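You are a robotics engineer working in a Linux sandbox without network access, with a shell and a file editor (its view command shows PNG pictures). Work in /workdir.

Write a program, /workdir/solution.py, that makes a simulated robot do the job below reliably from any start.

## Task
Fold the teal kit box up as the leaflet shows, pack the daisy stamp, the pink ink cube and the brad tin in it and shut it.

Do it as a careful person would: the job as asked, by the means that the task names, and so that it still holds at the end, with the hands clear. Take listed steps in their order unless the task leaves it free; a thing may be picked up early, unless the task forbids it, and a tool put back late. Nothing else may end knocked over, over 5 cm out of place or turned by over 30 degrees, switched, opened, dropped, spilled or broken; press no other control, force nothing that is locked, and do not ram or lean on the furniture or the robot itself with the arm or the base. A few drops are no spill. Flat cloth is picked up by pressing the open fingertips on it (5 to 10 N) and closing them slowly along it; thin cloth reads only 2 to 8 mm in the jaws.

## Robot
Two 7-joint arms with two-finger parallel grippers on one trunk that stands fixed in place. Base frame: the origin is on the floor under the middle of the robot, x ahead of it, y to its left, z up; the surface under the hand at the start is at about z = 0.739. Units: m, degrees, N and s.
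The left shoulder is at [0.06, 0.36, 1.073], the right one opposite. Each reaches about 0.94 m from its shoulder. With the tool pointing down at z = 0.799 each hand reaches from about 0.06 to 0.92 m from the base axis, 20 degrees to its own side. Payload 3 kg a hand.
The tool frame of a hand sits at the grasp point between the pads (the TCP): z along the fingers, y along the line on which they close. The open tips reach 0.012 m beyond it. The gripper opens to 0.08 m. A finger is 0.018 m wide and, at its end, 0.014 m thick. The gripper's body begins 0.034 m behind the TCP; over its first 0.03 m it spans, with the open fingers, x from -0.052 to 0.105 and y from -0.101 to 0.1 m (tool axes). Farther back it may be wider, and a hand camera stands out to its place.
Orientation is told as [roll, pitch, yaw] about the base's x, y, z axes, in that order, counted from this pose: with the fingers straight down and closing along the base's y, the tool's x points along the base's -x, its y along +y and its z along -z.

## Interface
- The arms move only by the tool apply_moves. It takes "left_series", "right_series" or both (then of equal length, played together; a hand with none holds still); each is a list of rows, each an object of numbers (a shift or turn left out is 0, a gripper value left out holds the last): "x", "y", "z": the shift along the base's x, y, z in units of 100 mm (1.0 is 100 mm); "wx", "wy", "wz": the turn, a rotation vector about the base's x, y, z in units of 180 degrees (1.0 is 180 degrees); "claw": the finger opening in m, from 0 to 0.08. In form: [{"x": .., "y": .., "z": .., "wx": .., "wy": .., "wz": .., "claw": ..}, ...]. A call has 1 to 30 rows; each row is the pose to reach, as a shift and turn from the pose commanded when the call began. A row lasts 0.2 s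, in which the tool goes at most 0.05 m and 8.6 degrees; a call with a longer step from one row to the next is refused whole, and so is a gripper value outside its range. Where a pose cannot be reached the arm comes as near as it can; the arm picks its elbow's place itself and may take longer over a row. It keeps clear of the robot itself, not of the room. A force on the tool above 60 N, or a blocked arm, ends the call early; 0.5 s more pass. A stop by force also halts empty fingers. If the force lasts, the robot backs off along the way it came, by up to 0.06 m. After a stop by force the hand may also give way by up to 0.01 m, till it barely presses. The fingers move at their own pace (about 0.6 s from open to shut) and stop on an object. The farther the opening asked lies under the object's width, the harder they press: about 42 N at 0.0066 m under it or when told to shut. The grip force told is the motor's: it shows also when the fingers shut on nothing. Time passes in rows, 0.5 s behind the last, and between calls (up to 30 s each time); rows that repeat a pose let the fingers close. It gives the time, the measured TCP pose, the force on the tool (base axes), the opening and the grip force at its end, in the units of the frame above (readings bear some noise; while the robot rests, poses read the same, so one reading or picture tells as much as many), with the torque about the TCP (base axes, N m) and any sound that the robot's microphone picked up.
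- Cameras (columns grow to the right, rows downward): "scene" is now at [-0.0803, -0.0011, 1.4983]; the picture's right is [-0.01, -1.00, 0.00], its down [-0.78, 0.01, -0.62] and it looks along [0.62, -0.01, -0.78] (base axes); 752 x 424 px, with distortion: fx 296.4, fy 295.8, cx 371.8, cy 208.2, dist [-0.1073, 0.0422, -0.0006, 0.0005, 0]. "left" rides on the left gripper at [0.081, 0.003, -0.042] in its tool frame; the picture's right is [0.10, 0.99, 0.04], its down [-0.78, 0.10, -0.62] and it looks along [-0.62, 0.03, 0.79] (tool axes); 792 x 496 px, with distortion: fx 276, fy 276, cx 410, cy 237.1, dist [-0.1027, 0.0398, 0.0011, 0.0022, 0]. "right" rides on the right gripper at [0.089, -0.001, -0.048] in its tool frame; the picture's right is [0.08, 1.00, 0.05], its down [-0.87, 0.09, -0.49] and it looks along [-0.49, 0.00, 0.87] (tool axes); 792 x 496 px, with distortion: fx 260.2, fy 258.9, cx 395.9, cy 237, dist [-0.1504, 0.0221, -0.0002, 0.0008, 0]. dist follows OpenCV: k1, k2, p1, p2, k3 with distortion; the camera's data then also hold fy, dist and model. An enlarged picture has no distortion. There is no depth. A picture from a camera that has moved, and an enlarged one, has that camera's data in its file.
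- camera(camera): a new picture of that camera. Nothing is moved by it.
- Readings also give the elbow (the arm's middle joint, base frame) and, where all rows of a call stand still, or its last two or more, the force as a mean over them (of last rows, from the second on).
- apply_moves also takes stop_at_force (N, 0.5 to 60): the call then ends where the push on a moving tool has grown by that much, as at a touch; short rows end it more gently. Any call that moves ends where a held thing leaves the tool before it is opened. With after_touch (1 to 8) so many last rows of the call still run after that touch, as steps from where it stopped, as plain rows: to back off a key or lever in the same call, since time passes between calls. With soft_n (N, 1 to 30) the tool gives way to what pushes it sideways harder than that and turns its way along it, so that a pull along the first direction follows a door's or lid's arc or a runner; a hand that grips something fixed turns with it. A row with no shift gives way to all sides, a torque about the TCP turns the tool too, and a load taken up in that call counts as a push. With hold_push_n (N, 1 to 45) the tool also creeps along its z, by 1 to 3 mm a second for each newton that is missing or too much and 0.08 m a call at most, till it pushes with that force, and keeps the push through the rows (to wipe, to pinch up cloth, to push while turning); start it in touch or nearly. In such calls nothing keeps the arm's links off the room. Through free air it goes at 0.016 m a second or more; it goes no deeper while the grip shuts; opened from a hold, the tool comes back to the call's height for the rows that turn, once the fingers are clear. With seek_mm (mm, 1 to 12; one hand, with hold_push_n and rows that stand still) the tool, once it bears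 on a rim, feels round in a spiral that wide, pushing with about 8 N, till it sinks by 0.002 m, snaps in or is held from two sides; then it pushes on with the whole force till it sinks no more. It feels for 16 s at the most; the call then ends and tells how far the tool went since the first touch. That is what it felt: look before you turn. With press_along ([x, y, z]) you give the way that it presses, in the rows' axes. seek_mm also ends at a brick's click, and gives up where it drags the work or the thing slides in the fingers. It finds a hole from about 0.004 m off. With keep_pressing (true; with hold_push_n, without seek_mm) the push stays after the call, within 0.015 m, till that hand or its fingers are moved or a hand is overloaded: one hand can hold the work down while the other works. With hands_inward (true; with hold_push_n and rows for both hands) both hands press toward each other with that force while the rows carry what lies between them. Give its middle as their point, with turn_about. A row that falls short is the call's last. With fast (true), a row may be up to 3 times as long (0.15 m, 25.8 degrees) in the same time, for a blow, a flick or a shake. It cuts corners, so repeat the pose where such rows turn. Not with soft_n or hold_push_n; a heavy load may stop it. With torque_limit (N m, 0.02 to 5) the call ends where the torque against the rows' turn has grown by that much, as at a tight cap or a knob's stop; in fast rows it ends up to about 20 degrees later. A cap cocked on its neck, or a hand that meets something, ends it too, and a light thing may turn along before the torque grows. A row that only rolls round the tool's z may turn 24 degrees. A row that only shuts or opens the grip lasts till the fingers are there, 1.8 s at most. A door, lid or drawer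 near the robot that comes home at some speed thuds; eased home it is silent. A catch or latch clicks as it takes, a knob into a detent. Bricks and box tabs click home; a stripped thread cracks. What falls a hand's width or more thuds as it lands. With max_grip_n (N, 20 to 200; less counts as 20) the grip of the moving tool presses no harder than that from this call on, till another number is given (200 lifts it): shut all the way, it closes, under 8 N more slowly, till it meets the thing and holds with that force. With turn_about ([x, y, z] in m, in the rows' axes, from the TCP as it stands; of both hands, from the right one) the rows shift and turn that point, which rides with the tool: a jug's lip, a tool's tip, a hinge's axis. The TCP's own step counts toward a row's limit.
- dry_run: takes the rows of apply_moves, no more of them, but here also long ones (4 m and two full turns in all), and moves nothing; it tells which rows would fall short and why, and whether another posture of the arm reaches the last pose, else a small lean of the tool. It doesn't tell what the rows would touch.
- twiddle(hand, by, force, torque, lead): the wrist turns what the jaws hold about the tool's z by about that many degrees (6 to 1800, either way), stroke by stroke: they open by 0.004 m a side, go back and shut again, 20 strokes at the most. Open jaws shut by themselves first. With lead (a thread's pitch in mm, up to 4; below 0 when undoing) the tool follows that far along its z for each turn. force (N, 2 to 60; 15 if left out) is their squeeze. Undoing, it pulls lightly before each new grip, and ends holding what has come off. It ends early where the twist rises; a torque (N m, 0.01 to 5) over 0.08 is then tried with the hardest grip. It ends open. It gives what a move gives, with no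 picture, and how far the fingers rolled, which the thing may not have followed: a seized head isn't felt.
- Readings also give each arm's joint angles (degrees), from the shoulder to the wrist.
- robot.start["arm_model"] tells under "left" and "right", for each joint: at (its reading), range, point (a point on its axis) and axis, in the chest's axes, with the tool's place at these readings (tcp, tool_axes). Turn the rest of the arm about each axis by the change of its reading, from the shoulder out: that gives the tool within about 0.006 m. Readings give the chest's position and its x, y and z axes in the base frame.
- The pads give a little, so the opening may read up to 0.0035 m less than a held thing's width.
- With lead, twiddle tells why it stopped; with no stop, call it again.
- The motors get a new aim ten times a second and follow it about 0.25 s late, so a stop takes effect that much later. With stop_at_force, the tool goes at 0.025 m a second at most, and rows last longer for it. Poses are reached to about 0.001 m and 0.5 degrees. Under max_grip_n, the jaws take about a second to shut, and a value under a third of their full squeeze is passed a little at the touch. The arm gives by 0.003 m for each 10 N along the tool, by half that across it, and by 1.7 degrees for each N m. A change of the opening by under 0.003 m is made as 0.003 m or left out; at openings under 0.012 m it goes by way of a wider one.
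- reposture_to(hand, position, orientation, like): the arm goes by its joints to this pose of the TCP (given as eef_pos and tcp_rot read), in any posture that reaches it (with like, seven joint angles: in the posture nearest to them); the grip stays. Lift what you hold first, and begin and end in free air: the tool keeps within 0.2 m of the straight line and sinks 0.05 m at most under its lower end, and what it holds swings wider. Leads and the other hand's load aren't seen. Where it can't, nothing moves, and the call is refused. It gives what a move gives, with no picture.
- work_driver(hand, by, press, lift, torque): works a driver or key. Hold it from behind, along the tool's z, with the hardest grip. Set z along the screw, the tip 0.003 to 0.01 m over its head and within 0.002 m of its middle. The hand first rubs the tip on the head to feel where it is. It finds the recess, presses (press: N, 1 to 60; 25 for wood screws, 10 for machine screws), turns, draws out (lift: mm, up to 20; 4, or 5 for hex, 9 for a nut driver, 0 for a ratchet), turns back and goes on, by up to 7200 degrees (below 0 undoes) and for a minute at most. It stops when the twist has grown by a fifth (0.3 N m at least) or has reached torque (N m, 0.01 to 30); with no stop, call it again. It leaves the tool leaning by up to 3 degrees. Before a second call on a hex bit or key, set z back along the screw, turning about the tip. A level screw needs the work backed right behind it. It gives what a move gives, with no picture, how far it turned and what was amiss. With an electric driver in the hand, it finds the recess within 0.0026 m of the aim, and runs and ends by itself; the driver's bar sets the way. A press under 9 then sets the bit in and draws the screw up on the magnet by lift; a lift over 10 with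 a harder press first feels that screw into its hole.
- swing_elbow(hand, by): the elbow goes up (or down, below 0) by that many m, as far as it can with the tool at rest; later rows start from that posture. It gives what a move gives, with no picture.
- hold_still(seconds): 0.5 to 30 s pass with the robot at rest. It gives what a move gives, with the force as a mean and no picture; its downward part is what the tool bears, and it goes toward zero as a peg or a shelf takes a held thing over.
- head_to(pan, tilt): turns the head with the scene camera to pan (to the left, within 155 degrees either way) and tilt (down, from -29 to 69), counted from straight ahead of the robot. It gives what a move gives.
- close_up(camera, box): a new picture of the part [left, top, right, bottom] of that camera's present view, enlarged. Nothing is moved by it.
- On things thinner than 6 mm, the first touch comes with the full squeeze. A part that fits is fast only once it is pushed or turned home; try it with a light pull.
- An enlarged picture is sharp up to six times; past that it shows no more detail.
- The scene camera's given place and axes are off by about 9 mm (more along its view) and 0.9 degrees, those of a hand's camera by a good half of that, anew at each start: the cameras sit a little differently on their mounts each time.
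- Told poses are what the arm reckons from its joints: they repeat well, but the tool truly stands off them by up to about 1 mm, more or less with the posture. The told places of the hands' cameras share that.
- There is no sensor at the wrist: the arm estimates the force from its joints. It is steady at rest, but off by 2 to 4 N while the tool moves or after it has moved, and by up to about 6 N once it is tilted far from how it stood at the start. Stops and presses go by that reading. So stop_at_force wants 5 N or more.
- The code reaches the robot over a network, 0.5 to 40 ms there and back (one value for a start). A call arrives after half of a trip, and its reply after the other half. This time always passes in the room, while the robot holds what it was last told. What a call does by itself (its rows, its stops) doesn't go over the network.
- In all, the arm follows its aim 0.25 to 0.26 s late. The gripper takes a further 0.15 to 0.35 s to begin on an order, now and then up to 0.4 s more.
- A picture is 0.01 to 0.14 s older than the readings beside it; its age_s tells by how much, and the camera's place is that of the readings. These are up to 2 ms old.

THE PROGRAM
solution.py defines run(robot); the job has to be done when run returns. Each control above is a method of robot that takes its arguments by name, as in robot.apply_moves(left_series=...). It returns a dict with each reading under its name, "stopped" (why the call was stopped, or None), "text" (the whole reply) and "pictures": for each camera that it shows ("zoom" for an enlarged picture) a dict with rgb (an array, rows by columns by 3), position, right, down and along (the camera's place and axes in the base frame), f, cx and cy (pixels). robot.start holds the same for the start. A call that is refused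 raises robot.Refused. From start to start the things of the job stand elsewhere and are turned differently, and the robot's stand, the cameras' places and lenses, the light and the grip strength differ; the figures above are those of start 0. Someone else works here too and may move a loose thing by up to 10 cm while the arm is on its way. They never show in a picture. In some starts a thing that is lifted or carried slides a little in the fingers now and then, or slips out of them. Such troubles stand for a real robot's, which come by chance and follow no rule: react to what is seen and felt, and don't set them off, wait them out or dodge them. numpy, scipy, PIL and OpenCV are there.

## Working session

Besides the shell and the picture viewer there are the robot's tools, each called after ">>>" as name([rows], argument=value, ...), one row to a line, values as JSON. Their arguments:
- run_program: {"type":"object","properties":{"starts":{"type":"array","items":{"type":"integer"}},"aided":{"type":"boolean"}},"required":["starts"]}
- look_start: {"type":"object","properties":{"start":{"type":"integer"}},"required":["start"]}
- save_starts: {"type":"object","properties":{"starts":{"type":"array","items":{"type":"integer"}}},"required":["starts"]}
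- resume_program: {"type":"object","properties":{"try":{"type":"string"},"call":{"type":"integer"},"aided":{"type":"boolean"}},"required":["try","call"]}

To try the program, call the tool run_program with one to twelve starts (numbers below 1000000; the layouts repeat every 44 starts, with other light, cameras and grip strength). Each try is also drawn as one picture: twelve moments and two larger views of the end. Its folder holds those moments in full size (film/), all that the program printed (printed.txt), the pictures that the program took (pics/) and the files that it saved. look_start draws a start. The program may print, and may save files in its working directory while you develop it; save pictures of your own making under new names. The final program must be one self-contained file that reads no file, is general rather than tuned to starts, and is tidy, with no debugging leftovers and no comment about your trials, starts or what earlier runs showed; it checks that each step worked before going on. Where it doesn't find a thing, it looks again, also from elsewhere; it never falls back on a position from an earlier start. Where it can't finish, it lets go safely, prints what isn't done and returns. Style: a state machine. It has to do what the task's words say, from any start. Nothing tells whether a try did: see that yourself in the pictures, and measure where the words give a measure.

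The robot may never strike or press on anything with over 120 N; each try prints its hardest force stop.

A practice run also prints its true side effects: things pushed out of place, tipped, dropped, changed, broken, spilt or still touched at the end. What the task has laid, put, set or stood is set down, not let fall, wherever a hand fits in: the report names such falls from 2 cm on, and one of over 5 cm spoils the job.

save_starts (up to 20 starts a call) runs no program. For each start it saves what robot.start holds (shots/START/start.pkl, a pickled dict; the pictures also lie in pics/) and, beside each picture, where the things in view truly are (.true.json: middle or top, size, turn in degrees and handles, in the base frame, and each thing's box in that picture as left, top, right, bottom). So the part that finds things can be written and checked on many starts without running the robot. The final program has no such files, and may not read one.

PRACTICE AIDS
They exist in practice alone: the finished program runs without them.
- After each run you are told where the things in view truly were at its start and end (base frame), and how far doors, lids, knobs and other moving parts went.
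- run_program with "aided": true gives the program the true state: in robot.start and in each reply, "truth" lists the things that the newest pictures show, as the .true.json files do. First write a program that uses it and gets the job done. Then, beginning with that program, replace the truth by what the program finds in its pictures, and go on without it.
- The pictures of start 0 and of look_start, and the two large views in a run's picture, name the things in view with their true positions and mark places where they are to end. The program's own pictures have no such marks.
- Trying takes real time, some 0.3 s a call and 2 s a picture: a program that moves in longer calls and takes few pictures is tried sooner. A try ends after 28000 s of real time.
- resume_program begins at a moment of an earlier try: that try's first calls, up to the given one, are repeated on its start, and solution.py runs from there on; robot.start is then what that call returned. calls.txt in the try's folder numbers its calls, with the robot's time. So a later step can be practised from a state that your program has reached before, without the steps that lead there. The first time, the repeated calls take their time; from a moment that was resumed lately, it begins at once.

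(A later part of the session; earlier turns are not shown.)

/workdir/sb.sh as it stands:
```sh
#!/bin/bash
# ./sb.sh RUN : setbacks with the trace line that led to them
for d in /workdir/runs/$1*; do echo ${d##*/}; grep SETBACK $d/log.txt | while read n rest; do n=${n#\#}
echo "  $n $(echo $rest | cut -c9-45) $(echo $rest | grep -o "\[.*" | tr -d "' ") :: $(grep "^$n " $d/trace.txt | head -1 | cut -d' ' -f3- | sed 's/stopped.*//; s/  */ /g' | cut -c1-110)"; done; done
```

>>> run_program(starts=[0,12,48,2,3,8,9,13,15,16,18,23], aided=true)

```text
start 0: the program ran to its end; ended at 1040 s after 568 calls; force stops 0; side effects: none; picture: runs/053_start0/film.png
truly, at the start (base frame, m): teal kit box middle [0.492, -0.189, 0.741], turned -45.0 degrees; daisy stamp middle [0.675, 0.104, 0.755], turned -36.0 degrees; teal kit box inside top [0.494, -0.188, 0.742], turned -45.0 degrees; pink ink cube middle [0.612, 0.163, 0.754], turned -105.0 degrees; brad tin middle [0.527, 0.157, 0.755], turned -147.0 degrees; teal kit box right front ear middle [0.502, -0.336, 0.741], turned to -0.0 degrees (shut 90.0, open 0.0); teal kit box right side middle [0.571, -0.267, 0.741], turned to 0.0 degrees (shut 90.0, open 0.0); teal kit box front wall middle [0.424, -0.257, 0.741], turned to -0.0 degrees (shut 90.0, open 0.0); teal kit box wall top middle [0.405, -0.277, 0.741], turned to -0.0 degrees (shut 90.0, open 0.0); teal kit box right back ear middle [0.638, -0.199, 0.741], turned to 0.0 degrees (shut 90.0, open 0.0); teal kit box inner wall middle [0.385, -0.296, 0.741], turned to -0.0 degrees (shut 90.0, open 0.0); kit goods board middle [0.607, 0.15, 0.742], turned -114.0 degrees; teal kit box back wall middle [0.56, -0.121, 0.741], turned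 to -0.0 degrees (shut 90.0, open 0.0); teal kit box left front ear middle [0.345, -0.18, 0.741], turned to -0.0 degrees (shut 90.0, open 0.0); teal kit box left side middle [0.414, -0.11, 0.741], turned to -0.0 degrees (shut 90.0, open 0.0); teal kit box right lid wing middle [0.698, -0.125, 0.741], turned to 0.0 degrees (shut 90.0, open 0.0)
truly, at the end (base frame, m): teal kit box middle [0.475, -0.059, 0.741], turned -180.0 degrees; teal kit box back wall middle [0.475, -0.132, 0.765], turned to 87.4 degrees (shut 90.0, open 0.0); kit goods board middle [0.607, 0.15, 0.742], turned -114.0 degrees; teal kit box lid middle [0.475, -0.066, 0.789], turned to 93.2 degrees (shut 90.0, open 0.0)
truly, parts that move: teal kit box right front ear turns from 90 (shut) to 0 (open) degrees: -0 at the start, -1.8 to 145.2 on the way, 89.6 at the end; teal kit box right side turns from 90 (shut) to 0 (open) degrees: 0 at the start, 0 to 135.2 on the way, 89.4 at the end; teal kit box front wall turns from 90 (shut) to 0 (open) degrees: -0 at the start, -1.1 to 90.6 on the way, 89.4 at the end; teal kit box wall top turns from 90 (shut) to 0 (open) degrees: -0 at the start, -0 to 97.1 on the way, 92 at the end; teal kit box right back ear turns from 90 (shut) to 0 (open) degrees: 0 at the start, -1.7 to 147.9 on the way, 89.4 at the end; teal kit box inner wall turns from 90 (shut) to 0 (open) degrees: -0 at the start, -0 to 107.3 on the way, 87.2 at the end; teal kit box back wall turns from 90 (shut) to 0 (open) degrees: -0 at the start, -1.2 to 90.5 on the way, 87.4 at the end; teal kit box left front ear turns from 90 (shut) to 0 (open) degrees: -0 at the start, -4.7 to 144.5 on the way, 89.6 at the end
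The box is folded, packed and shut.

start 12: the program ran to its end; ended at 998 s after 547 calls; force stops 0; side effects: none; picture: runs/053_start12/film.png
truly, at the start (base frame, m): teal kit box middle [0.464, -0.176, 0.746], turned -70.0 degrees; daisy stamp middle [0.54, 0.079, 0.76], turned 107.0 degrees; teal kit box inside top [0.465, -0.175, 0.748], turned -70.0 degrees; pink ink cube middle [0.484, 0.022, 0.76], turned -5.0 degrees; brad tin middle [0.384, 0.046, 0.76], turned 76.0 degrees; teal kit box right side middle [0.502, -0.28, 0.746], turned to -0.0 degrees (shut 90.0, open 0.0); teal kit box right back ear middle [0.592, -0.246, 0.746], turned to 0.0 degrees (shut 90.0, open 0.0); teal kit box right front ear middle [0.411, -0.314, 0.746], turned to -0.0 degrees (shut 90.0, open 0.0); teal kit box back wall middle [0.554, -0.142, 0.746], turned to -0.0 degrees (shut 90.0, open 0.0); teal kit box front wall middle [0.373, -0.209, 0.746], turned to -0.0 degrees (shut 90.0, open 0.0); teal kit box wall top middle [0.347, -0.219, 0.746], turned to -0.0 degrees (shut 90.0, open 0.0); teal kit box inner wall middle [0.321, -0.228, 0.746], turned to -0.0 degrees (shut 90.0, open 0.0); teal kit box right lid wing middle [0.677, -0.204, 0.746], turned to 0.0 degrees (shut 90.0, open 0.0); teal kit box left side middle [0.425, -0.071, 0.746], turned to 0.0 degrees (shut 90.0, open 0.0); teal kit box lid middle [0.639, -0.11, 0.746], turned to -0.0 degrees (shut 90.0, open 0.0); teal kit box left back ear middle [0.515, -0.038, 0.746], turned to 0.0 degrees (shut 90.0, open 0.0)
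truly, at the end (base frame, m): teal kit box middle [0.477, -0.135, 0.746], turned -180.0 degrees; teal kit box back wall middle [0.477, -0.208, 0.771], turned to 87.4 degrees (shut 90.0, open 0.0); teal kit box lid middle [0.477, -0.142, 0.794], turned to 93.3 degrees (shut 90.0, open 0.0); teal kit box left lid wing middle [0.559, -0.139, 0.776], turned to 88.2 degrees (shut 90.0, open 0.0); teal kit box right lid wing middle [0.394, -0.14, 0.776], turned to 89.1 degrees (shut 90.0, open 0.0); teal kit box left side middle [0.564, -0.135, 0.771], turned to 89.4 degrees (shut 90.0, open 0.0); teal kit box right side middle [0.39, -0.136, 0.771], turned to 89.4 degrees (shut 90.0, open 0.0); teal kit box wall top middle [0.476, -0.067, 0.795], turned to 91.2 degrees (shut 90.0, open 0.0)
truly, parts that move: teal kit box right side turns from 90 (shut) to 0 (open) degrees: -0 at the start, -0 to 137.1 on the way, 89.4 at the end; teal kit box right back ear turns from 90 (shut) to 0 (open) degrees: 0 at the start, -5.4 to 147.1 on the way, 89.4 at the end; teal kit box right front ear turns from 90 (shut) to 0 (open) degrees: -0 at the start, -5.4 to 144.2 on the way, 89.6 at the end; teal kit box back wall turns from 90 (shut) to 0 (open) degrees: -0 at the start, -1.2 to 90.5 on the way, 87.4 at the end; teal kit box front wall turns from 90 (shut) to 0 (open) degrees: -0 at the start, -0 to 90.6 on the way, 89.4 at the end; teal kit box wall top turns from 90 (shut) to 0 (open) degrees: -0 at the start, -0 to 97.3 on the way, 91.2 at the end; teal kit box inner wall turns from 90 (shut) to 0 (open) degrees: -0 at the start, -1.4 to 107.9 on the way, 87.9 at the end; teal kit box right lid wing turns from 90 (shut) to 0 (open) degrees: 0 at the start, 0 to 151.5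 on the way, 89.1 at the end
The box is folded, packed and shut.

start 48: the program ran to its end; ended at 988 s after 553 calls; force stops 0; side effects: none; picture: runs/053_start48/film.png
truly, at the start (base frame, m): teal kit box middle [0.521, -0.162, 0.739], turned -99.0 degrees; daisy stamp middle [0.5, 0.168, 0.754], turned -154.0 degrees; teal kit box inside top [0.522, -0.162, 0.741], turned -99.0 degrees; pink ink cube middle [0.561, 0.127, 0.754], turned 105.0 degrees; brad tin middle [0.621, 0.093, 0.753], turned 164.0 degrees; teal kit box back wall middle [0.616, -0.177, 0.739], turned to -0.0 degrees (shut 90.0, open 0.0); teal kit box right side middle [0.503, -0.271, 0.739], turned to 0.0 degrees (shut 90.0, open 0.0); teal kit box right back ear middle [0.598, -0.286, 0.739], turned to 0.0 degrees (shut 90.0, open 0.0); teal kit box front wall middle [0.426, -0.146, 0.739], turned to -0.0 degrees (shut 90.0, open 0.0); teal kit box left side middle [0.538, -0.052, 0.739], turned to -0.0 degrees (shut 90.0, open 0.0); teal kit box right front ear middle [0.407, -0.256, 0.739], turned to -0.0 degrees (shut 90.0, open 0.0); teal kit box wall top middle [0.398, -0.142, 0.739], turned to -0.0 degrees (shut 90.0, open 0.0); teal kit box left back ear middle [0.633, -0.067, 0.739], turned to 0.0 degrees (shut 90.0, open 0.0); teal kit box lid middle [0.706, -0.191, 0.739], turned to 0.0 degrees (shut 90.0, open 0.0); kit goods board middle [0.556, 0.14, 0.741], turned 64.0 degrees; teal kit box right lid wing middle [0.693, -0.291, 0.739], turned to 0.0 degrees (shut 90.0, open 0.0)
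truly, at the end (base frame, m): teal kit box middle [0.475, -0.075, 0.739], turned 180.0 degrees; teal kit box back wall middle [0.475, -0.148, 0.764], turned to 87.5 degrees (shut 90.0, open 0.0); kit goods board middle [0.556, 0.14, 0.741], turned 64.0 degrees; teal kit box lid middle [0.475, -0.082, 0.787], turned to 93.7 degrees (shut 90.0, open 0.0)
truly, parts that move: teal kit box back wall turns from 90 (shut) to 0 (open) degrees: -0 at the start, -0.6 to 90.5 on the way, 87.5 at the end; teal kit box right side turns from 90 (shut) to 0 (open) degrees: 0 at the start, 0 to 136.1 on the way, 89.4 at the end; teal kit box right back ear turns from 90 (shut) to 0 (open) degrees: 0 at the start, -3.4 to 146.9 on the way, 89.4 at the end; teal kit box front wall turns from 90 (shut) to 0 (open) degrees: -0 at the start, -1.1 to 90.6 on the way, 89.4 at the end; teal kit box left side turns from 90 (shut) to 0 (open) degrees: -0 at the start, -0 to 136.5 on the way, 89.4 at the end; teal kit box right front ear turns from 90 (shut) to 0 (open) degrees: -0 at the start, -3.4 to 145.4 on the way, 89.6 at the end; teal kit box wall top turns from 90 (shut) to 0 (open) degrees: -0 at the start, -0 to 98.2 on the way, 91.6 at the end; teal kit box left back ear turns from 90 (shut) to 0 (open) degrees: 0 at the start, -4.1 to 146.2 on the way, 89.4 at the end
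The box is folded, packed and shut.

start 2: the program ran to its end; ended at 1039 s after 567 calls; force stops 0; side effects: none; picture: runs/053_start2/film.png
truly, at the start (base frame, m): teal kit box middle [0.532, -0.173, 0.741], turned 151.0 degrees; daisy stamp middle [0.659, 0.216, 0.756], turned -145.0 degrees; teal kit box inside top [0.531, -0.174, 0.743], turned 151.0 degrees; pink ink cube middle [0.6, 0.183, 0.756], turned 133.0 degrees; brad tin middle [0.521, 0.157, 0.756], turned 111.0 degrees; teal kit box left side middle [0.629, -0.227, 0.741], turned to -0.0 degrees (shut 90.0, open 0.0); teal kit box left front ear middle [0.676, -0.142, 0.741], turned to -0.0 degrees (shut 90.0, open 0.0); teal kit box front wall middle [0.579, -0.089, 0.741], turned to -0.0 degrees (shut 90.0, open 0.0); teal kit box left back ear middle [0.582, -0.31, 0.741], turned to 0.0 degrees (shut 90.0, open 0.0); teal kit box wall top middle [0.592, -0.064, 0.741], turned to -0.0 degrees (shut 90.0, open 0.0); teal kit box back wall middle [0.485, -0.257, 0.741], turned to -0.0 degrees (shut 90.0, open 0.0); teal kit box inner wall middle [0.606, -0.04, 0.741], turned to -0.0 degrees (shut 90.0, open 0.0); teal kit box right side middle [0.435, -0.118, 0.741], turned to 0.0 degrees (shut 90.0, open 0.0); kit goods board middle [0.601, 0.195, 0.743], turned -62.0 degrees; teal kit box right front ear middle [0.482, -0.033, 0.741], turned to -0.0 degrees (shut 90.0, open 0.0); teal kit box left lid wing middle [0.527, -0.388, 0.741], turned to 0.0 degrees (shut 90.0, open 0.0)
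truly, at the end (base frame, m): teal kit box middle [0.476, -0.061, 0.741], turned -180.0 degrees; kit goods board middle [0.601, 0.195, 0.743], turned -62.0 degrees; teal kit box back wall middle [0.476, -0.133, 0.766], turned to 87.4 degrees (shut 90.0, open 0.0); teal kit box lid middle [0.476, -0.068, 0.789], turned to 93.3 degrees (shut 90.0, open 0.0)
truly, parts that move: teal kit box left side turns from 90 (shut) to 0 (open) degrees: -0 at the start, -0 to 137.1 on the way, 89.4 at the end; teal kit box left front ear turns from 90 (shut) to 0 (open) degrees: -0 at the start, -5.3 to 146.8 on the way, 89.6 at the end; teal kit box front wall turns from 90 (shut) to 0 (open) degrees: -0 at the start, -0 to 90.6 on the way, 89.4 at the end; teal kit box left back ear turns from 90 (shut) to 0 (open) degrees: 0 at the start, -5.3 to 145.1 on the way, 89.4 at the end; teal kit box wall top turns from 90 (shut) to 0 (open) degrees: -0 at the start, -0 to 98.7 on the way, 91.6 at the end; teal kit box back wall turns from 90 (shut) to 0 (open) degrees: -0 at the start, -2 to 90.5 on the way, 87.4 at the end; teal kit box inner wall turns from 90 (shut) to 0 (open) degrees: -0 at the start, -0 to 107.7 on the way, 87.5 at the end; teal kit box right side turns from 90 (shut) to 0 (open) degrees: 0 at the start, 0 to 136.1 on the way, 89.4 at the end
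The box is folded, packed and shut.

start 3: the program ran to its end; ended at 1015 s after 549 calls; force stops 0; side effects: none; picture: runs/053_start3/film.png
truly, at the start (base frame, m): teal kit box middle [0.408, -0.039, 0.736], turned -101.0 degrees; daisy stamp middle [0.484, 0.209, 0.75], turned 141.0 degrees; teal kit box inside top [0.409, -0.039, 0.737], turned -101.0 degrees; pink ink cube middle [0.419, 0.167, 0.75], turned -2.0 degrees; brad tin middle [0.354, 0.161, 0.749], turned 139.0 degrees; teal kit box right lid wing middle [0.576, -0.174, 0.736], turned to 0.0 degrees (shut 90.0, open 0.0); teal kit box lid middle [0.592, -0.074, 0.736], turned to 0.0 degrees (shut 90.0, open 0.0); teal kit box right back ear middle [0.481, -0.166, 0.736], turned to 0.0 degrees (shut 90.0, open 0.0); teal kit box back wall middle [0.502, -0.057, 0.736], turned to -0.0 degrees (shut 90.0, open 0.0); teal kit box lid flap middle [0.677, -0.09, 0.736], turned to 0.0 degrees (shut 90.0, open 0.0); kit goods board middle [0.417, 0.187, 0.737], turned -80.0 degrees; teal kit box right side middle [0.387, -0.148, 0.736], turned to 0.0 degrees (shut 90.0, open 0.0); teal kit box left lid wing middle [0.613, 0.024, 0.736], turned to 0.0 degrees (shut 90.0, open 0.0); teal kit box left back ear middle [0.523, 0.052, 0.736], turned to 0.0 degrees (shut 90.0, open 0.0); teal kit box left side middle [0.429, 0.07, 0.736], turned to -0.0 degrees (shut 90.0, open 0.0); kit box leaflet middle [0.878, -0.18, 0.867], turned -89.0 degrees
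truly, at the end (base frame, m): teal kit box middle [0.478, -0.075, 0.736], turned -179.0 degrees; kit goods board middle [0.417, 0.187, 0.737], turned -80.0 degrees; teal kit box back wall middle [0.479, -0.148, 0.76], turned to 87.4 degrees (shut 90.0, open 0.0); teal kit box lid middle [0.478, -0.082, 0.784], turned to 93.1 degrees (shut 90.0, open 0.0)
truly, parts that move: teal kit box right lid wing turns from 90 (shut) to 0 (open) degrees: 0 at the start, 0 to 150.7 on the way, 88.5 at the end; teal kit box lid turns from 90 (shut) to 0 (open) degrees: 0 at the start, -0.3 to 93.1 on the way, 93.1 at the end; teal kit box right back ear turns from 90 (shut) to 0 (open) degrees: 0 at the start, -1.9 to 147.6 on the way, 89.4 at the end; teal kit box back wall turns from 90 (shut) to 0 (open) degrees: -0 at the start, -1 to 90.5 on the way, 87.4 at the end; teal kit box lid flap turns from 90 (shut) to 0 (open) degrees: 0 at the start, 0 to 107.9 on the way, 86.5 at the end; teal kit box right side turns from 90 (shut) to 0 (open) degrees: 0 at the start, 0 to 135.3 on the way, 89.3 at the end; teal kit box left lid wing turns from 90 (shut) to 0 (open) degrees: 0 at the start, 0 to 149.2 on the way, 88 at the end; teal kit box left back ear turns from 90 (shut) to 0 (open) degrees: 0 at the start, -6.8 to 146.8 on the way, 89.4 at the end
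The box is folded, packed and shut.

start 8: the program ran to its end; ended at 986 s after 547 calls; force stops 0; side effects: none; picture: runs/053_start8/film.png
truly, at the start (base frame, m): teal kit box middle [0.539, -0.234, 0.735], turned 162.0 degrees; daisy stamp middle [0.672, 0.184, 0.749], turned -154.0 degrees; teal kit box inside top [0.539, -0.235, 0.737], turned 162.0 degrees; pink ink cube middle [0.599, 0.15, 0.75], turned 31.0 degrees; brad tin middle [0.559, 0.071, 0.749], turned -61.0 degrees; teal kit box back wall middle [0.509, -0.325, 0.735], turned to -0.0 degrees (shut 90.0, open 0.0); teal kit box right back ear middle [0.404, -0.29, 0.735], turned to 0.0 degrees (shut 90.0, open 0.0); teal kit box right side middle [0.433, -0.199, 0.735], turned to 0.0 degrees (shut 90.0, open 0.0); kit goods board middle [0.614, 0.141, 0.736], turned -37.0 degrees; teal kit box lid middle [0.481, -0.412, 0.735], turned to 0.0 degrees (shut 90.0, open 0.0); teal kit box left back ear middle [0.615, -0.359, 0.735], turned to 0.0 degrees (shut 90.0, open 0.0); teal kit box front wall middle [0.569, -0.142, 0.735], turned to -0.0 degrees (shut 90.0, open 0.0); teal kit box left side middle [0.645, -0.268, 0.735], turned to -0.0 degrees (shut 90.0, open 0.0); teal kit box right lid wing middle [0.384, -0.383, 0.735], turned to 0.0 degrees (shut 90.0, open 0.0); teal kit box right front ear middle [0.464, -0.106, 0.735], turned to -0.0 degrees (shut 90.0, open 0.0); teal kit box wall top middle [0.578, -0.116, 0.735], turned to -0.0 degrees (shut 90.0, open 0.0)
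truly, at the end (base frame, m): teal kit box middle [0.476, -0.09, 0.735], turned 180.0 degrees; teal kit box back wall middle [0.476, -0.162, 0.76], turned to 87.4 degrees (shut 90.0, open 0.0); teal kit box right back ear middle [0.417, -0.158, 0.76], turned to 89.4 degrees (shut 90.0, open 0.0); teal kit box lid middle [0.476, -0.097, 0.784], turned to 92.9 degrees (shut 90.0, open 0.0); kit goods board middle [0.614, 0.141, 0.736], turned -37.0 degrees; teal kit box left lid wing middle [0.558, -0.094, 0.765], turned to 88.7 degrees (shut 90.0, open 0.0); teal kit box right lid wing middle [0.394, -0.094, 0.765], turned to 88.6 degrees (shut 90.0, open 0.0); teal kit box left side middle [0.563, -0.09, 0.76], turned to 89.3 degrees (shut 90.0, open 0.0)
truly, parts that move: teal kit box back wall turns from 90 (shut) to 0 (open) degrees: -0 at the start, -1.8 to 90.5 on the way, 87.4 at the end; teal kit box right back ear turns from 90 (shut) to 0 (open) degrees: 0 at the start, -5.9 to 145.2 on the way, 89.4 at the end; teal kit box right side turns from 90 (shut) to 0 (open) degrees: 0 at the start, 0 to 137.4 on the way, 89.3 at the end; teal kit box lid turns from 90 (shut) to 0 (open) degrees: 0 at the start, -0.7 to 92.9 on the way, 92.9 at the end; teal kit box left back ear turns from 90 (shut) to 0 (open) degrees: 0 at the start, -2 to 147.5 on the way, 89.4 at the end; teal kit box front wall turns from 90 (shut) to 0 (open) degrees: -0 at the start, -0 to 90.6 on the way, 89.4 at the end; teal kit box left side turns from 90 (shut) to 0 (open) degrees: -0 at the start, -0 to 135.3 on the way, 89.3 at the end; teal kit box right lid wing turns from 90 (shut) to 0 (open) degrees: 0 at the start, 0 to 150.8 on the way, 88.6 at the end
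The box is folded, packed and shut.

start 9: the program ran to its end; ended at 449 s after 277 calls; force stops 0; side effects: none; picture: runs/053_start9/film.png
truly, at the start (base frame, m): teal kit box middle [0.539, -0.224, 0.734], turned 132.0 degrees; daisy stamp middle [0.525, 0.204, 0.748], turned 70.0 degrees; teal kit box inside top [0.538, -0.225, 0.735], turned 132.0 degrees; pink ink cube middle [0.56, 0.135, 0.749], turned 106.0 degrees; brad tin middle [0.55, 0.072, 0.748], turned -51.0 degrees; kit goods board middle [0.545, 0.131, 0.735], turned 4.0 degrees; teal kit box front wall middle [0.611, -0.16, 0.734], turned to -0.0 degrees (shut 90.0, open 0.0); teal kit box back wall middle [0.467, -0.288, 0.734], turned to -0.0 degrees (shut 90.0, open 0.0); teal kit box left side middle [0.613, -0.307, 0.734], turned to -0.0 degrees (shut 90.0, open 0.0); teal kit box right side middle [0.465, -0.141, 0.734], turned to 0.0 degrees (shut 90.0, open 0.0); teal kit box wall top middle [0.631, -0.141, 0.734], turned to -0.0 degrees (shut 90.0, open 0.0); teal kit box left front ear middle [0.686, -0.242, 0.734], turned to -0.0 degrees (shut 90.0, open 0.0); teal kit box left back ear middle [0.542, -0.371, 0.734], turned to 0.0 degrees (shut 90.0, open 0.0); teal kit box right front ear middle [0.537, -0.076, 0.734], turned to -0.0 degrees (shut 90.0, open 0.0); teal kit box right back ear middle [0.394, -0.205, 0.734], turned to 0.0 degrees (shut 90.0, open 0.0); teal kit box inner wall middle [0.652, -0.123, 0.734], turned to -0.0 degrees (shut 90.0, open 0.0)
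truly, at the end (base frame, m): teal kit box middle [0.425, -0.155, 0.734], turned -104.0 degrees; daisy stamp middle [0.525, 0.204, 0.748], turned 70.0 degrees; teal kit box inside top [0.427, -0.155, 0.736], turned -104.0 degrees; pink ink cube middle [0.56, 0.135, 0.749], turned 106.0 degrees; brad tin middle [0.55, 0.072, 0.748], turned -51.0 degrees; teal kit box right back ear middle [0.491, -0.286, 0.735], turned to 0.1 degrees (shut 90.0, open 0.0); teal kit box right lid wing middle [0.586, -0.299, 0.734], turned to 0.3 degrees (shut 90.0, open 0.0); teal kit box right side middle [0.399, -0.263, 0.734], turned to 1.1 degrees (shut 90.0, open 0.0); teal kit box back wall middle [0.519, -0.178, 0.734], turned to -0.0 degrees (shut 90.0, open 0.0); teal kit box right front ear middle [0.304, -0.239, 0.735], turned to 0.0 degrees (shut 90.0, open 0.0); teal kit box lid middle [0.607, -0.2, 0.734], turned to -0.0 degrees (shut 90.0, open 0.0); teal kit box lid flap middle [0.691, -0.221, 0.734], turned to -0.0 degrees (shut 90.0, open 0.0); kit goods board middle [0.545, 0.131, 0.735], turned 4.0 degrees; teal kit box front wall middle [0.332, -0.132, 0.734], turned to 0.0 degrees (shut 90.0, open 0.0)
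truly, parts that move: teal kit box front wall turns from 90 (shut) to 0 (open) degrees: -0 at the start, -0 to -0 on the way, 0 at the end; teal kit box back wall turns from 90 (shut) to 0 (open) degrees: -0 at the start, -0 to -0 on the way, -0 at the end; teal kit box left side turns from 90 (shut) to 0 (open) degrees: -0 at the start, -0 to 81.5 on the way, 41 at the end; teal kit box right side turns from 90 (shut) to 0 (open) degrees: 0 at the start, 0 to 1.1 on the way, 1.1 at the end; teal kit box wall top turns from 90 (shut) to 0 (open) degrees: -0 at the start, -0 to 0.1 on the way, 0.1 at the end; teal kit box left front ear turns from 90 (shut) to 0 (open) degrees: -0 at the start, -0 to -0 on the way, 0 at the end; teal kit box left back ear turns from 90 (shut) to 0 (open) degrees: 0 at the start, 0 to 0.1 on the way, 0.1 at the end; teal kit box right front ear turns from 90 (shut) to 0 (open) degrees: -0 at the start, -0 to -0 on the way, 0 at the end
Setback in the state act: a pose was out of reach
Setback in the state act: a pose was out of reach
Setback in the state act: a pose was out of reach
Setback in the state act: a pose was out of reach
Setback in the state act: a pose was out of reach
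Setback in the state act: a pose was out of reach
Not done: raise the left side, raise the right side, turn the left ears in, turn the right ears in, lift the front edge, lock the front wall, raise the back wall, fold the left wing, fold the right wing, fold the flap, pack the daisy stamp, pack the pink ink cube, pack the brad tin, shut the lid.

start 13: the program ran to its end; ended at 1036 s after 535 calls; force stops 0; side effects: none; picture: runs/053_start13/film.png
truly, at the start (base frame, m): teal kit box middle [0.458, -0.205, 0.748], turned -173.0 degrees; daisy stamp middle [0.615, 0.137, 0.763], turned 74.0 degrees; teal kit box inside top [0.458, -0.207, 0.75], turned -173.0 degrees; pink ink cube middle [0.579, 0.069, 0.763], turned -53.0 degrees; brad tin middle [0.599, -0.017, 0.762], turned -140.0 degrees; kit goods board middle [0.598, 0.072, 0.75], turned -4.0 degrees; teal kit box back wall middle [0.47, -0.3, 0.748], turned to -0.0 degrees (shut 90.0, open 0.0); teal kit box right back ear middle [0.36, -0.314, 0.748], turned to 0.0 degrees (shut 90.0, open 0.0); teal kit box lid middle [0.481, -0.391, 0.748], turned to 0.0 degrees (shut 90.0, open 0.0); teal kit box right lid wing middle [0.382, -0.406, 0.748], turned to 0.0 degrees (shut 90.0, open 0.0); teal kit box right side middle [0.347, -0.219, 0.748], turned to 0.0 degrees (shut 90.0, open 0.0); teal kit box left back ear middle [0.58, -0.286, 0.748], turned to 0.0 degrees (shut 90.0, open 0.0); teal kit box left lid wing middle [0.581, -0.381, 0.748], turned to 0.0 degrees (shut 90.0, open 0.0); teal kit box left side middle [0.568, -0.191, 0.748], turned to -0.0 degrees (shut 90.0, open 0.0); teal kit box lid flap middle [0.492, -0.476, 0.748], turned to 0.0 degrees (shut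 90.0, open 0.0); teal kit box front wall middle [0.445, -0.109, 0.748], turned to -0.0 degrees (shut 90.0, open 0.0)
truly, at the end (base frame, m): teal kit box middle [0.476, -0.149, 0.748], turned -180.0 degrees; teal kit box back wall middle [0.476, -0.222, 0.773], turned to 87.4 degrees (shut 90.0, open 0.0); teal kit box lid middle [0.476, -0.156, 0.797], turned to 93.2 degrees (shut 90.0, open 0.0); teal kit box left lid wing middle [0.559, -0.154, 0.778], turned to 88.3 degrees (shut 90.0, open 0.0); teal kit box right lid wing middle [0.394, -0.154, 0.778], turned to 88.4 degrees (shut 90.0, open 0.0); teal kit box left side middle [0.563, -0.149, 0.773], turned to 89.3 degrees (shut 90.0, open 0.0); teal kit box right side middle [0.389, -0.15, 0.773], turned to 89.3 degrees (shut 90.0, open 0.0); teal kit box wall top middle [0.476, -0.081, 0.798], turned to 86.8 degrees (shut 90.0, open 0.0); teal kit box lid flap middle [0.476, -0.089, 0.776], turned to 86.4 degrees (shut 90.0, open 0.0); teal kit box inner wall middle [0.476, -0.085, 0.774], turned to 92.3 degrees (shut 90.0, open 0.0)
truly, parts that move: teal kit box back wall turns from 90 (shut) to 0 (open) degrees: -0 at the start, -0.7 to 90.5 on the way, 87.4 at the end; teal kit box right back ear turns from 90 (shut) to 0 (open) degrees: 0 at the start, -7.1 to 145.9 on the way, 89.4 at the end; teal kit box lid turns from 90 (shut) to 0 (open) degrees: 0 at the start, -0.2 to 93.2 on the way, 93.2 at the end; teal kit box right lid wing turns from 90 (shut) to 0 (open) degrees: 0 at the start, 0 to 149.8 on the way, 88.4 at the end; teal kit box right side turns from 90 (shut) to 0 (open) degrees: 0 at the start, 0 to 138 on the way, 89.3 at the end; teal kit box left back ear turns from 90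 (shut) to 0 (open) degrees: 0 at the start, -0.8 to 146.5 on the way, 89.4 at the end; teal kit box left lid wing turns from 90 (shut) to 0 (open) degrees: 0 at the start, 0 to 149.6 on the way, 88.3 at the end; teal kit box left side turns from 90 (shut) to 0 (open) degrees: -0 at the start, -0 to 134.6 on the way, 89.3 at the end
The box is folded, packed and shut.

start 15: the program ran to its end; ended at 1092 s after 584 calls; force stops 0; side effects: none; picture: runs/053_start15/film.png
truly, at the start (base frame, m): teal kit box middle [0.429, -0.118, 0.744], turned 162.0 degrees; daisy stamp middle [0.516, 0.13, 0.758], turned 42.0 degrees; teal kit box inside top [0.428, -0.12, 0.746], turned 162.0 degrees; pink ink cube middle [0.42, 0.174, 0.759], turned -28.0 degrees; brad tin middle [0.371, 0.235, 0.757], turned -21.0 degrees; teal kit box left side middle [0.534, -0.152, 0.744], turned to 0.0 degrees (shut 90.0, open 0.0); kit goods board middle [0.438, 0.184, 0.746], turned -123.0 degrees; teal kit box left front ear middle [0.564, -0.059, 0.744], turned to -0.0 degrees (shut 90.0, open 0.0); teal kit box left back ear middle [0.505, -0.243, 0.744], turned to 0.0 degrees (shut 90.0, open 0.0); teal kit box inner wall middle [0.475, 0.027, 0.744], turned to 0.0 degrees (shut 90.0, open 0.0); teal kit box front wall middle [0.458, -0.026, 0.744], turned to -0.0 degrees (shut 90.0, open 0.0); teal kit box wall top middle [0.466, 0.0, 0.744], turned to -0.0 degrees (shut 90.0, open 0.0); teal kit box back wall middle [0.399, -0.21, 0.744], turned to -0.0 degrees (shut 90.0, open 0.0); teal kit box left lid wing middle [0.467, -0.33, 0.744], turned to 0.0 degrees (shut 90.0, open 0.0); kit box leaflet middle [0.904, -0.012, 0.875], turned -91.0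 degrees; teal kit box lid middle [0.372, -0.296, 0.744], turned to 0.0 degrees (shut 90.0, open 0.0)
truly, at the end (base frame, m): teal kit box middle [0.476, -0.076, 0.744], turned -180.0 degrees; kit goods board middle [0.438, 0.184, 0.746], turned -123.0 degrees; teal kit box back wall middle [0.477, -0.149, 0.769], turned to 87.5 degrees (shut 90.0, open 0.0); teal kit box lid middle [0.476, -0.083, 0.792], turned to 93.7 degrees (shut 90.0, open 0.0)
truly, parts that move: teal kit box left side turns from 90 (shut) to 0 (open) degrees: 0 at the start, 0 to 136.1 on the way, 89.6 at the end; teal kit box left front ear turns from 90 (shut) to 0 (open) degrees: -0 at the start, -3.4 to 147.9 on the way, 89.6 at the end; teal kit box left back ear turns from 90 (shut) to 0 (open) degrees: 0 at the start, -3.4 to 146.1 on the way, 89.4 at the end; teal kit box inner wall turns from 90 (shut) to 0 (open) degrees: 0 at the start, -1.5 to 107.9 on the way, 85.7 at the end; teal kit box front wall turns from 90 (shut) to 0 (open) degrees: -0 at the start, -1.2 to 90.6 on the way, 89.4 at the end; teal kit box wall top turns from 90 (shut) to 0 (open) degrees: -0 at the start, -0 to 97.6 on the way, 93.4 at the end; teal kit box back wall turns from 90 (shut) to 0 (open) degrees: -0 at the start, -1.6 to 90.5 on the way, 87.5 at the end; teal kit box left lid wing turns from 90 (shut) to 0 (open) degrees: 0 at the start, 0 to 149.6 on the way, 88 at the end
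The box is folded, packed and shut.

start 16: the program ran to its end; ended at 1096 s after 602 calls; force stops 1, the hardest at 60 N; side effects: none; picture: runs/053_start16/film.png
truly, at the start (base frame, m): teal kit box middle [0.525, -0.2, 0.749], turned 107.0 degrees; daisy stamp middle [0.528, 0.17, 0.763], turned -19.0 degrees; teal kit box inside top [0.523, -0.201, 0.75], turned 107.0 degrees; pink ink cube middle [0.468, 0.142, 0.762], turned 151.0 degrees; brad tin middle [0.401, 0.128, 0.763], turned 62.0 degrees; teal kit box left side middle [0.558, -0.306, 0.749], turned to -0.0 degrees (shut 90.0, open 0.0); teal kit box left front ear middle [0.651, -0.277, 0.749], turned to -0.0 degrees (shut 90.0, open 0.0); teal kit box left back ear middle [0.466, -0.335, 0.749], turned to 0.0 degrees (shut 90.0, open 0.0); teal kit box front wall middle [0.616, -0.172, 0.749], turned to -0.0 degrees (shut 90.0, open 0.0); teal kit box back wall middle [0.433, -0.229, 0.749], turned to -0.0 degrees (shut 90.0, open 0.0); teal kit box wall top middle [0.643, -0.163, 0.749], turned to -0.0 degrees (shut 90.0, open 0.0); teal kit box inner wall middle [0.669, -0.155, 0.749], turned to -0.0 degrees (shut 90.0, open 0.0); teal kit box left lid wing middle [0.373, -0.353, 0.749], turned to 0.0 degrees (shut 90.0, open 0.0); teal kit box lid middle [0.346, -0.256, 0.749], turned to 0.0 degrees (shut 90.0, open 0.0); teal kit box right side middle [0.491, -0.094, 0.749], turned to 0.0 degrees (shut 90.0, open 0.0); teal kit box right front ear middle [0.585, -0.065, 0.749], turned to -0.0 degrees (shut 90.0, open 0.0)
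truly, at the end (base frame, m): teal kit box middle [0.476, -0.074, 0.749], turned -180.0 degrees; teal kit box back wall middle [0.477, -0.147, 0.773], turned to 87.5 degrees (shut 90.0, open 0.0); kit goods board middle [0.459, 0.16, 0.75], turned -74.0 degrees; teal kit box lid middle [0.476, -0.081, 0.796], turned to 93.5 degrees (shut 90.0, open 0.0)
truly, parts that move: teal kit box left side turns from 90 (shut) to 0 (open) degrees: -0 at the start, -0 to 136.5 on the way, 89.5 at the end; teal kit box left front ear turns from 90 (shut) to 0 (open) degrees: -0 at the start, -4.1 to 146.4 on the way, 89.6 at the end; teal kit box left back ear turns from 90 (shut) to 0 (open) degrees: 0 at the start, -4.1 to 146.4 on the way, 89.4 at the end; teal kit box front wall turns from 90 (shut) to 0 (open) degrees: -0 at the start, -0 to 90.6 on the way, 89.4 at the end; teal kit box back wall turns from 90 (shut) to 0 (open) degrees: -0 at the start, -1.4 to 90.5 on the way, 87.5 at the end; teal kit box wall top turns from 90 (shut) to 0 (open) degrees: -0 at the start, -0 to 97.9 on the way, 92.9 at the end; teal kit box inner wall turns from 90 (shut) to 0 (open) degrees: -0 at the start, -0 to 107.7 on the way, 86.3 at the end; teal kit box left lid wing turns from 90 (shut) to 0 (open) degrees: 0 at the start, 0 to 149.5 on the way, 87.9 at the end
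Setback in the state act: stopped in row 4 (left hand): the force on the tool passed its limit at 60 N (the readings are from after the stop); the commanded pose is now the measured one
The box is folded, packed and shut.

start 18: the program ran to its end; ended at 997 s after 541 calls; force stops 0; side effects: none; picture: runs/053_start18/film.png
truly, at the start (base frame, m): teal kit box middle [0.525, -0.168, 0.749], turned -126.0 degrees; daisy stamp middle [0.422, 0.119, 0.763], turned 0.0 degrees; teal kit box inside top [0.526, -0.169, 0.75], turned -126.0 degrees; pink ink cube middle [0.493, 0.132, 0.764], turned 53.0 degrees; brad tin middle [0.559, 0.184, 0.762], turned 141.0 degrees; kit goods board middle [0.501, 0.146, 0.75], turned 108.0 degrees; teal kit box back wall middle [0.603, -0.224, 0.749], turned to -0.0 degrees (shut 90.0, open 0.0); teal kit box right back ear middle [0.538, -0.314, 0.749], turned to 0.0 degrees (shut 90.0, open 0.0); teal kit box right side middle [0.46, -0.258, 0.749], turned to 0.0 degrees (shut 90.0, open 0.0); teal kit box left front ear middle [0.51, -0.021, 0.749], turned to -0.0 degrees (shut 90.0, open 0.0); teal kit box lid middle [0.677, -0.276, 0.749], turned to 0.0 degrees (shut 90.0, open 0.0); teal kit box right lid wing middle [0.621, -0.36, 0.749], turned to 0.0 degrees (shut 90.0, open 0.0); teal kit box left back ear middle [0.667, -0.133, 0.749], turned to 0.0 degrees (shut 90.0, open 0.0); teal kit box left side middle [0.59, -0.077, 0.749], turned to -0.0 degrees (shut 90.0, open 0.0); teal kit box front wall middle [0.447, -0.112, 0.749], turned to -0.0 degrees (shut 90.0, open 0.0); teal kit box right front ear middle [0.381, -0.201, 0.749], turned to -0.0 degrees (shut 90.0, open 0.0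)
truly, at the end (base frame, m): teal kit box middle [0.473, -0.074, 0.749], turned 180.0 degrees; teal kit box back wall middle [0.473, -0.147, 0.774], turned to 87.4 degrees (shut 90.0, open 0.0); kit goods board middle [0.501, 0.146, 0.75], turned 108.0 degrees; teal kit box lid middle [0.473, -0.081, 0.797], turned to 93.0 degrees (shut 90.0, open 0.0)
truly, parts that move: teal kit box back wall turns from 90 (shut) to 0 (open) degrees: -0 at the start, -1.7 to 90.5 on the way, 87.4 at the end; teal kit box right back ear turns from 90 (shut) to 0 (open) degrees: 0 at the start, -3.6 to 147.6 on the way, 89.4 at the end; teal kit box right side turns from 90 (shut) to 0 (open) degrees: 0 at the start, 0 to 136.3 on the way, 89.3 at the end; teal kit box left front ear turns from 90 (shut) to 0 (open) degrees: -0 at the start, -3.8 to 146.3 on the way, 89.6 at the end; teal kit box lid turns from 90 (shut) to 0 (open) degrees: 0 at the start, -0.3 to 93 on the way, 93 at the end; teal kit box right lid wing turns from 90 (shut) to 0 (open) degrees: 0 at the start, 0 to 149.7 on the way, 88 at the end; teal kit box left back ear turns from 90 (shut) to 0 (open) degrees: 0 at the start, -3.7 to 146.1 on the way, 89.4 at the end; teal kit box left side turns from 90 (shut) to 0 (open) degrees: -0 at the start, -0 to 136.3 on the way, 89.3 at the end
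The box is folded, packed and shut.

start 23: the program ran to its end; ended at 470 s after 283 calls; force stops 0; side effects: none; picture: runs/053_start23/film.png
truly, at the start (base frame, m): teal kit box middle [0.552, -0.218, 0.747], turned 148.0 degrees; daisy stamp middle [0.462, 0.007, 0.761], turned -42.0 degrees; teal kit box inside top [0.551, -0.219, 0.748], turned 148.0 degrees; pink ink cube middle [0.421, 0.066, 0.761], turned -37.0 degrees; brad tin middle [0.359, 0.089, 0.761], turned -108.0 degrees; kit goods board middle [0.424, 0.047, 0.748], turned -127.0 degrees; teal kit box right front ear middle [0.509, -0.077, 0.747], turned to -0.0 degrees (shut 90.0, open 0.0); teal kit box inner wall middle [0.632, -0.089, 0.747], turned to -0.0 degrees (shut 90.0, open 0.0); teal kit box lid middle [0.454, -0.378, 0.747], turned to 0.0 degrees (shut 90.0, open 0.0); teal kit box back wall middle [0.502, -0.3, 0.747], turned to -0.0 degrees (shut 90.0, open 0.0); teal kit box left lid wing middle [0.538, -0.433, 0.747], turned to 0.0 degrees (shut 90.0, open 0.0); teal kit box left back ear middle [0.597, -0.358, 0.747], turned to 0.0 degrees (shut 90.0, open 0.0); teal kit box wall top middle [0.617, -0.112, 0.747], turned to -0.0 degrees (shut 90.0, open 0.0); teal kit box lid flap middle [0.409, -0.451, 0.747], turned to 0.0 degrees (shut 90.0, open 0.0); teal kit box front wall middle [0.603, -0.136, 0.747], turned to -0.0 degrees (shut 90.0, open 0.0); teal kit box right lid wing middle [0.367, -0.327, 0.747], turned to 0.0 degrees (shut 90.0, open 0.0)
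truly, at the end (base frame, m): teal kit box middle [0.455, -0.258, 0.747], turned -79.0 degrees; daisy stamp middle [0.462, 0.007, 0.761], turned -42.0 degrees; teal kit box inside top [0.457, -0.258, 0.749], turned -79.0 degrees; pink ink cube middle [0.421, 0.066, 0.761], turned -37.0 degrees; brad tin middle [0.359, 0.089, 0.761], turned -108.0 degrees; teal kit box right side middle [0.476, -0.368, 0.748], turned to 1.2 degrees (shut 90.0, open 0.0); teal kit box right front ear middle [0.38, -0.386, 0.748], turned to 0.0 degrees (shut 90.0, open 0.0); teal kit box right back ear middle [0.57, -0.35, 0.748], turned to 0.1 degrees (shut 90.0, open 0.0); teal kit box front wall middle [0.361, -0.276, 0.747], turned to 0.0 degrees (shut 90.0, open 0.0); teal kit box back wall middle [0.55, -0.24, 0.747], turned to -0.0 degrees (shut 90.0, open 0.0); teal kit box right lid wing middle [0.661, -0.322, 0.747], turned to 0.3 degrees (shut 90.0, open 0.0); teal kit box wall top middle [0.333, -0.281, 0.747], turned to 0.1 degrees (shut 90.0, open 0.0); teal kit box inner wall middle [0.306, -0.287, 0.747], turned to -0.0 degrees (shut 90.0, open 0.0); teal kit box lid middle [0.639, -0.223, 0.747], turned to -0.0 degrees (shut 90.0, open 0.0); teal kit box left side middle [0.436, -0.154, 0.762], turned to 37.8 degrees (shut 90.0, open 0.0); teal kit box left front ear middle [0.34, -0.172, 0.762], turned to 0.0 degrees (shut 90.0, open 0.0)
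truly, parts that move: teal kit box right front ear turns from 90 (shut) to 0 (open) degrees: -0 at the start, -0 to -0 on the way, 0 at the end; teal kit box inner wall turns from 90 (shut) to 0 (open) degrees: -0 at the start, -0 to -0 on the way, -0 at the end; teal kit box lid turns from 90 (shut) to 0 (open) degrees: 0 at the start, 0 to 0 on the way, -0 at the end; teal kit box back wall turns from 90 (shut) to 0 (open) degrees: -0 at the start, -0 to -0 on the way, -0 at the end; teal kit box left lid wing turns from 90 (shut) to 0 (open) degrees: 0 at the start, 0 to 0.1 on the way, 0.1 at the end; teal kit box left back ear turns from 90 (shut) to 0 (open) degrees: 0 at the start, 0 to 0.1 on the way, 0.1 at the end; teal kit box wall top turns from 90 (shut) to 0 (open) degrees: -0 at the start, -0 to 0.1 on the way, 0.1 at the end; teal kit box lid flap turns from 90 (shut) to 0 (open) degrees: 0 at the start, 0 to 0 on the way, -0 at the end
Setback in the state act: a pose was out of reach
Setback in the state act: a pose was out of reach
Setback in the state act: stopped in row 3 (left hand): the arm was blocked (arm near the other arm); the commanded pose is now the measured one
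Setback in the state act: a pose was out of reach
Setback in the state act: stopped in row 3 (left hand): the arm was blocked (arm near the other arm); the commanded pose is now the measured one
Setback in the state act: a pose was out of reach
Not done: raise the left side, raise the right side, turn the left ears in, turn the right ears in, lift the front edge, lock the front wall, raise the back wall, fold the left wing, fold the right wing, fold the flap, pack the daisy stamp, pack the pink ink cube, pack the brad tin, shut the lid.
```

```bash
cd /workdir && cp -r src bak/src053 && ./sb.sh 053; for s in 9 23; do cat runs/053_start$s/log.txt | cut -c1-150; grep -h "short" runs/053_start$s/trace.txt | cut -c1-420 | head -3; done
```

```text
053_start0
053_start12
053_start13
053_start15
053_start16
  166 stopped in row 4 (left hand): the for [raise_side:1216,crease:1204,go:1675] ::  R(147.3,-0.6,14.6)F(1,-1,2)g0 | box(-4,0,0) 
053_start18
053_start2
053_start23
  139 a pose was out of reach ['raise_side: [raise_side:1216,crease:1207,go:1675] ::  L(-105.8,0.7,46.9)F(-5,1,2)g0 | LS=76 ['left hand out of reach, approached as far as the arm can: row 14 (row
  166 a pose was out of reach ['raise_side: [raise_side:1216,crease:1206,go:1675] ::  L(-180.3,-0.9,87.2)F(-1,-0,2)g0 | ['left hand out of reach, approached as far as the arm can: row 1 (row 1: t
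  190 stopped in row 3 (left hand): the arm [raise_side:1216,crease:1199,hold:962] :: P R(21.2,0.0,16.5)F(-1,1,3)g60 | 
  217 a pose was out of reach ['raise_side: [raise_side:1216,crease:1206,go:1675] ::  L(-179.2,0.1,86.8)F(-0,-2,1)g0 | ['left hand out of reach, approached as far as the arm can: row 1 (row 1: th
  241 stopped in row 3 (left hand): the arm [raise_side:1216,crease:1199,hold:962] :: P R(21.4,0.9,16.8)F(-1,0,2)g60 | 
  268 a pose was out of reach ['raise_side: [raise_side:1216,crease:1206,go:1675] ::  L(-179.9,0.1,87.5)F(-2,-2,1)g0 | ['left hand out of reach, approached as far as the arm can: row 1 (row 1: th
053_start3
053_start48
053_start8
053_start9
  142 a pose was out of reach ['raise_side: [raise_side:1216,crease:1207,go:1675] ::  L(-103.4,-0.0,46.6)F(-1,1,-1)g0 | LS=82 ['left hand out of reach, approached as far as the arm can: row 15 (r
  166 a pose was out of reach ['raise_side: [raise_side:1216,crease:1199,hold:962] :: P R(22.1,0.2,16.2)F(-0,-3,20)g60 | ["right hand out of reach, approached as far as the arm can: row 2 (row 2: 
  190 a pose was out of reach ['raise_side: [raise_side:1216,crease:1199,hold:962] :: P R(21.5,-0.2,16.0)F(2,-4,14)g60 | ["right hand out of reach, approached as far as the arm can: row 2 (row 2: 
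  214 a pose was out of reach ['raise_side: [raise_side:1216,crease:1199,hold:962] :: P R(22.0,-0.2,15.9)F(2,-4,20)g60 | ["right hand out of reach, approached as far as the arm can: row 2 (row 2: 
  238 a pose was out of reach ['raise_side: [raise_side:1216,crease:1199,hold:962] :: P R(21.5,-0.0,16.0)F(1,-4,22)g60 | ["right hand out of reach, approached as far as the arm can: row 2 (row 2: 
  262 a pose was out of reach ['raise_side: [raise_side:1216,crease:1199,hold:962] :: P R(21.8,-0.1,16.2)F(2,-1,17)g60 | box(0,1,0) ["right hand out of reach, approached as far as the arm can: row
#0 0s == find the box
#49 survey (538,-223,-228) err(-1.4,-0.6,-0.0)
#49 67s == raise the left side
#68 survey (486,-199,-181) err(-1.5,0.6,0.2)
#87 survey (443,-224,-132) err(-0.4,1.2,-0.3)
#105 survey (434,-129,-106) err(0.2,1.3,-0.1)
#123 survey (431,-122,-105) err(0.3,1.0,0.3)
#142 SETBACK a pose was out of reach ['raise_side:1216', 'crease:1207', 'go:1675']
#155 survey (425,-154,-104) err(0.0,1.1,-0.0) LS=41/41
#155 268s == raise the left side
#166 SETBACK a pose was out of reach ['raise_side:1216', 'crease:1199', 'hold:962']
#179 survey (425,-154,-104) err(-0.2,1.2,-0.1) LS=41/41
#179 309s == raise the left side
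#190 SETBACK a pose was out of reach ['raise_side:1216', 'crease:1199', 'hold:962']
#203 survey (425,-154,-104) err(0.1,1.2,-0.1) LS=42/41
#203 348s == raise the left side
#214 SETBACK a pose was out of reach ['raise_side:1216', 'crease:1199', 'hold:962']
#227 survey (425,-154,-104) err(0.1,1.0,-0.1) LS=42/41
#227 379s == raise the left side
#238 SETBACK a pose was out of reach ['raise_side:1216', 'crease:1199', 'hold:962']
#251 survey (425,-154,-104) err(0.6,0.3,-0.1) LS=42/41
#251 411s == raise the left side
#262 SETBACK a pose was out of reach ['raise_side:1216', 'crease:1199', 'hold:962']
#275 survey (425,-154,-104) err(0.7,0.2,-0.1) LS=42/41
#277 END 449s RS=1 LS=41 RFE=0 LFE=0 RBE=0 LBE=0 FW=0 WT=0 IW=-0 BW=-0 LID=-0 RW=0 LW=0 FL=-0
142 crease:1207  L(-103.4,-0.0,46.6)F(-1,1,-1)g0 | LS=82   ['left hand out of reach, approached as far as the arm can: row 15 (row 15: the arm would meet the other arm; short by 0.005 m and 1.0 degrees)']
143   L(-103.4,-0.0,46.6)F(-1,1,-1)g0 |    ['left hand out of reach, approached as far as the arm can: row 1 (row 1: the arm would meet the other arm; short by 0.007 m and 0.0 degrees)']
166 crease:1199 P R(22.1,0.2,16.2)F(-0,-3,20)g60 |    ["right hand out of reach, approached as far as the arm can: row 2 (row 2: the arm would meet the robot's body; short by 0.0 m and 0.0 degrees)"]
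#0 0s == find the box
#45 survey (552,-219,-212) err(0.7,-0.4,-0.4)
#45 65s == raise the left side
#65 survey (468,-301,-163) err(0.5,-0.1,0.1)
#84 survey (448,-242,-108) err(-0.4,-0.2,-0.4)
#102 survey (447,-226,-82) err(-0.3,-0.7,0.3)
#120 survey (446,-225,-81) err(-0.3,-0.6,-0.1)
#139 SETBACK a pose was out of reach ['raise_side:1216', 'crease:1207', 'go:1675']
#152 survey (456,-257,-79) err(-1.0,-0.7,0.0) LS=38/38
#152 260s == raise the left side
#166 SETBACK a pose was out of reach ['raise_side:1216', 'crease:1206', 'go:1675']
#179 survey (456,-258,-79) err(-1.0,-0.5,0.1) LS=38/38
#179 301s == raise the left side
#190 SETBACK stopped in row 3 (left hand): the arm was blocked (arm near the other arm); the commanded pose is now the measured one ['raise_side:1216'
#203 survey (456,-258,-79) err(-1.1,-0.6,0.1) LS=38/38
#203 340s == raise the left side
#217 SETBACK a pose was out of reach ['raise_side:1216', 'crease:1206', 'go:1675']
#230 survey (456,-259,-79) err(-0.8,-0.8,0.1) LS=38/38
#230 382s == raise the left side
#241 SETBACK stopped in row 3 (left hand): the arm was blocked (arm near the other arm); the commanded pose is now the measured one ['raise_side:1216'
#254 survey (456,-259,-79) err(-0.8,-0.9,0.1) LS=38/38
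#254 421s == raise the left side
#268 SETBACK a pose was out of reach ['raise_side:1216', 'crease:1206', 'go:1675']
#281 survey (456,-259,-79) err(-1.1,-1.0,0.1) LS=38/38
#283 END 470s RS=1 LS=38 RFE=0 LFE=0 RBE=0 LBE=0 FW=0 WT=0 IW=-0 BW=-0 LID=-0 RW=0 LW=0 FL=-0
139 crease:1207  L(-105.8,0.7,46.9)F(-5,1,2)g0 | LS=76   ['left hand out of reach, approached as far as the arm can: row 14 (row 14: the arm would meet the other arm; short by 0.004 m and 0.0 degrees)']
140   L(-105.8,0.7,46.9)F(-4,1,-0)g0 |    ['left hand out of reach, approached as far as the arm can: row 1 (row 1: the arm would meet the other arm; short by 0.006 m and 0.0 degrees)']
166 crease:1206  L(-180.3,-0.9,87.2)F(-1,-0,2)g0 |    ['left hand out of reach, approached as far as the arm can: row 1 (row 1: the arm would meet the other arm; short by 0.005 m and 7.0 degrees)']
```

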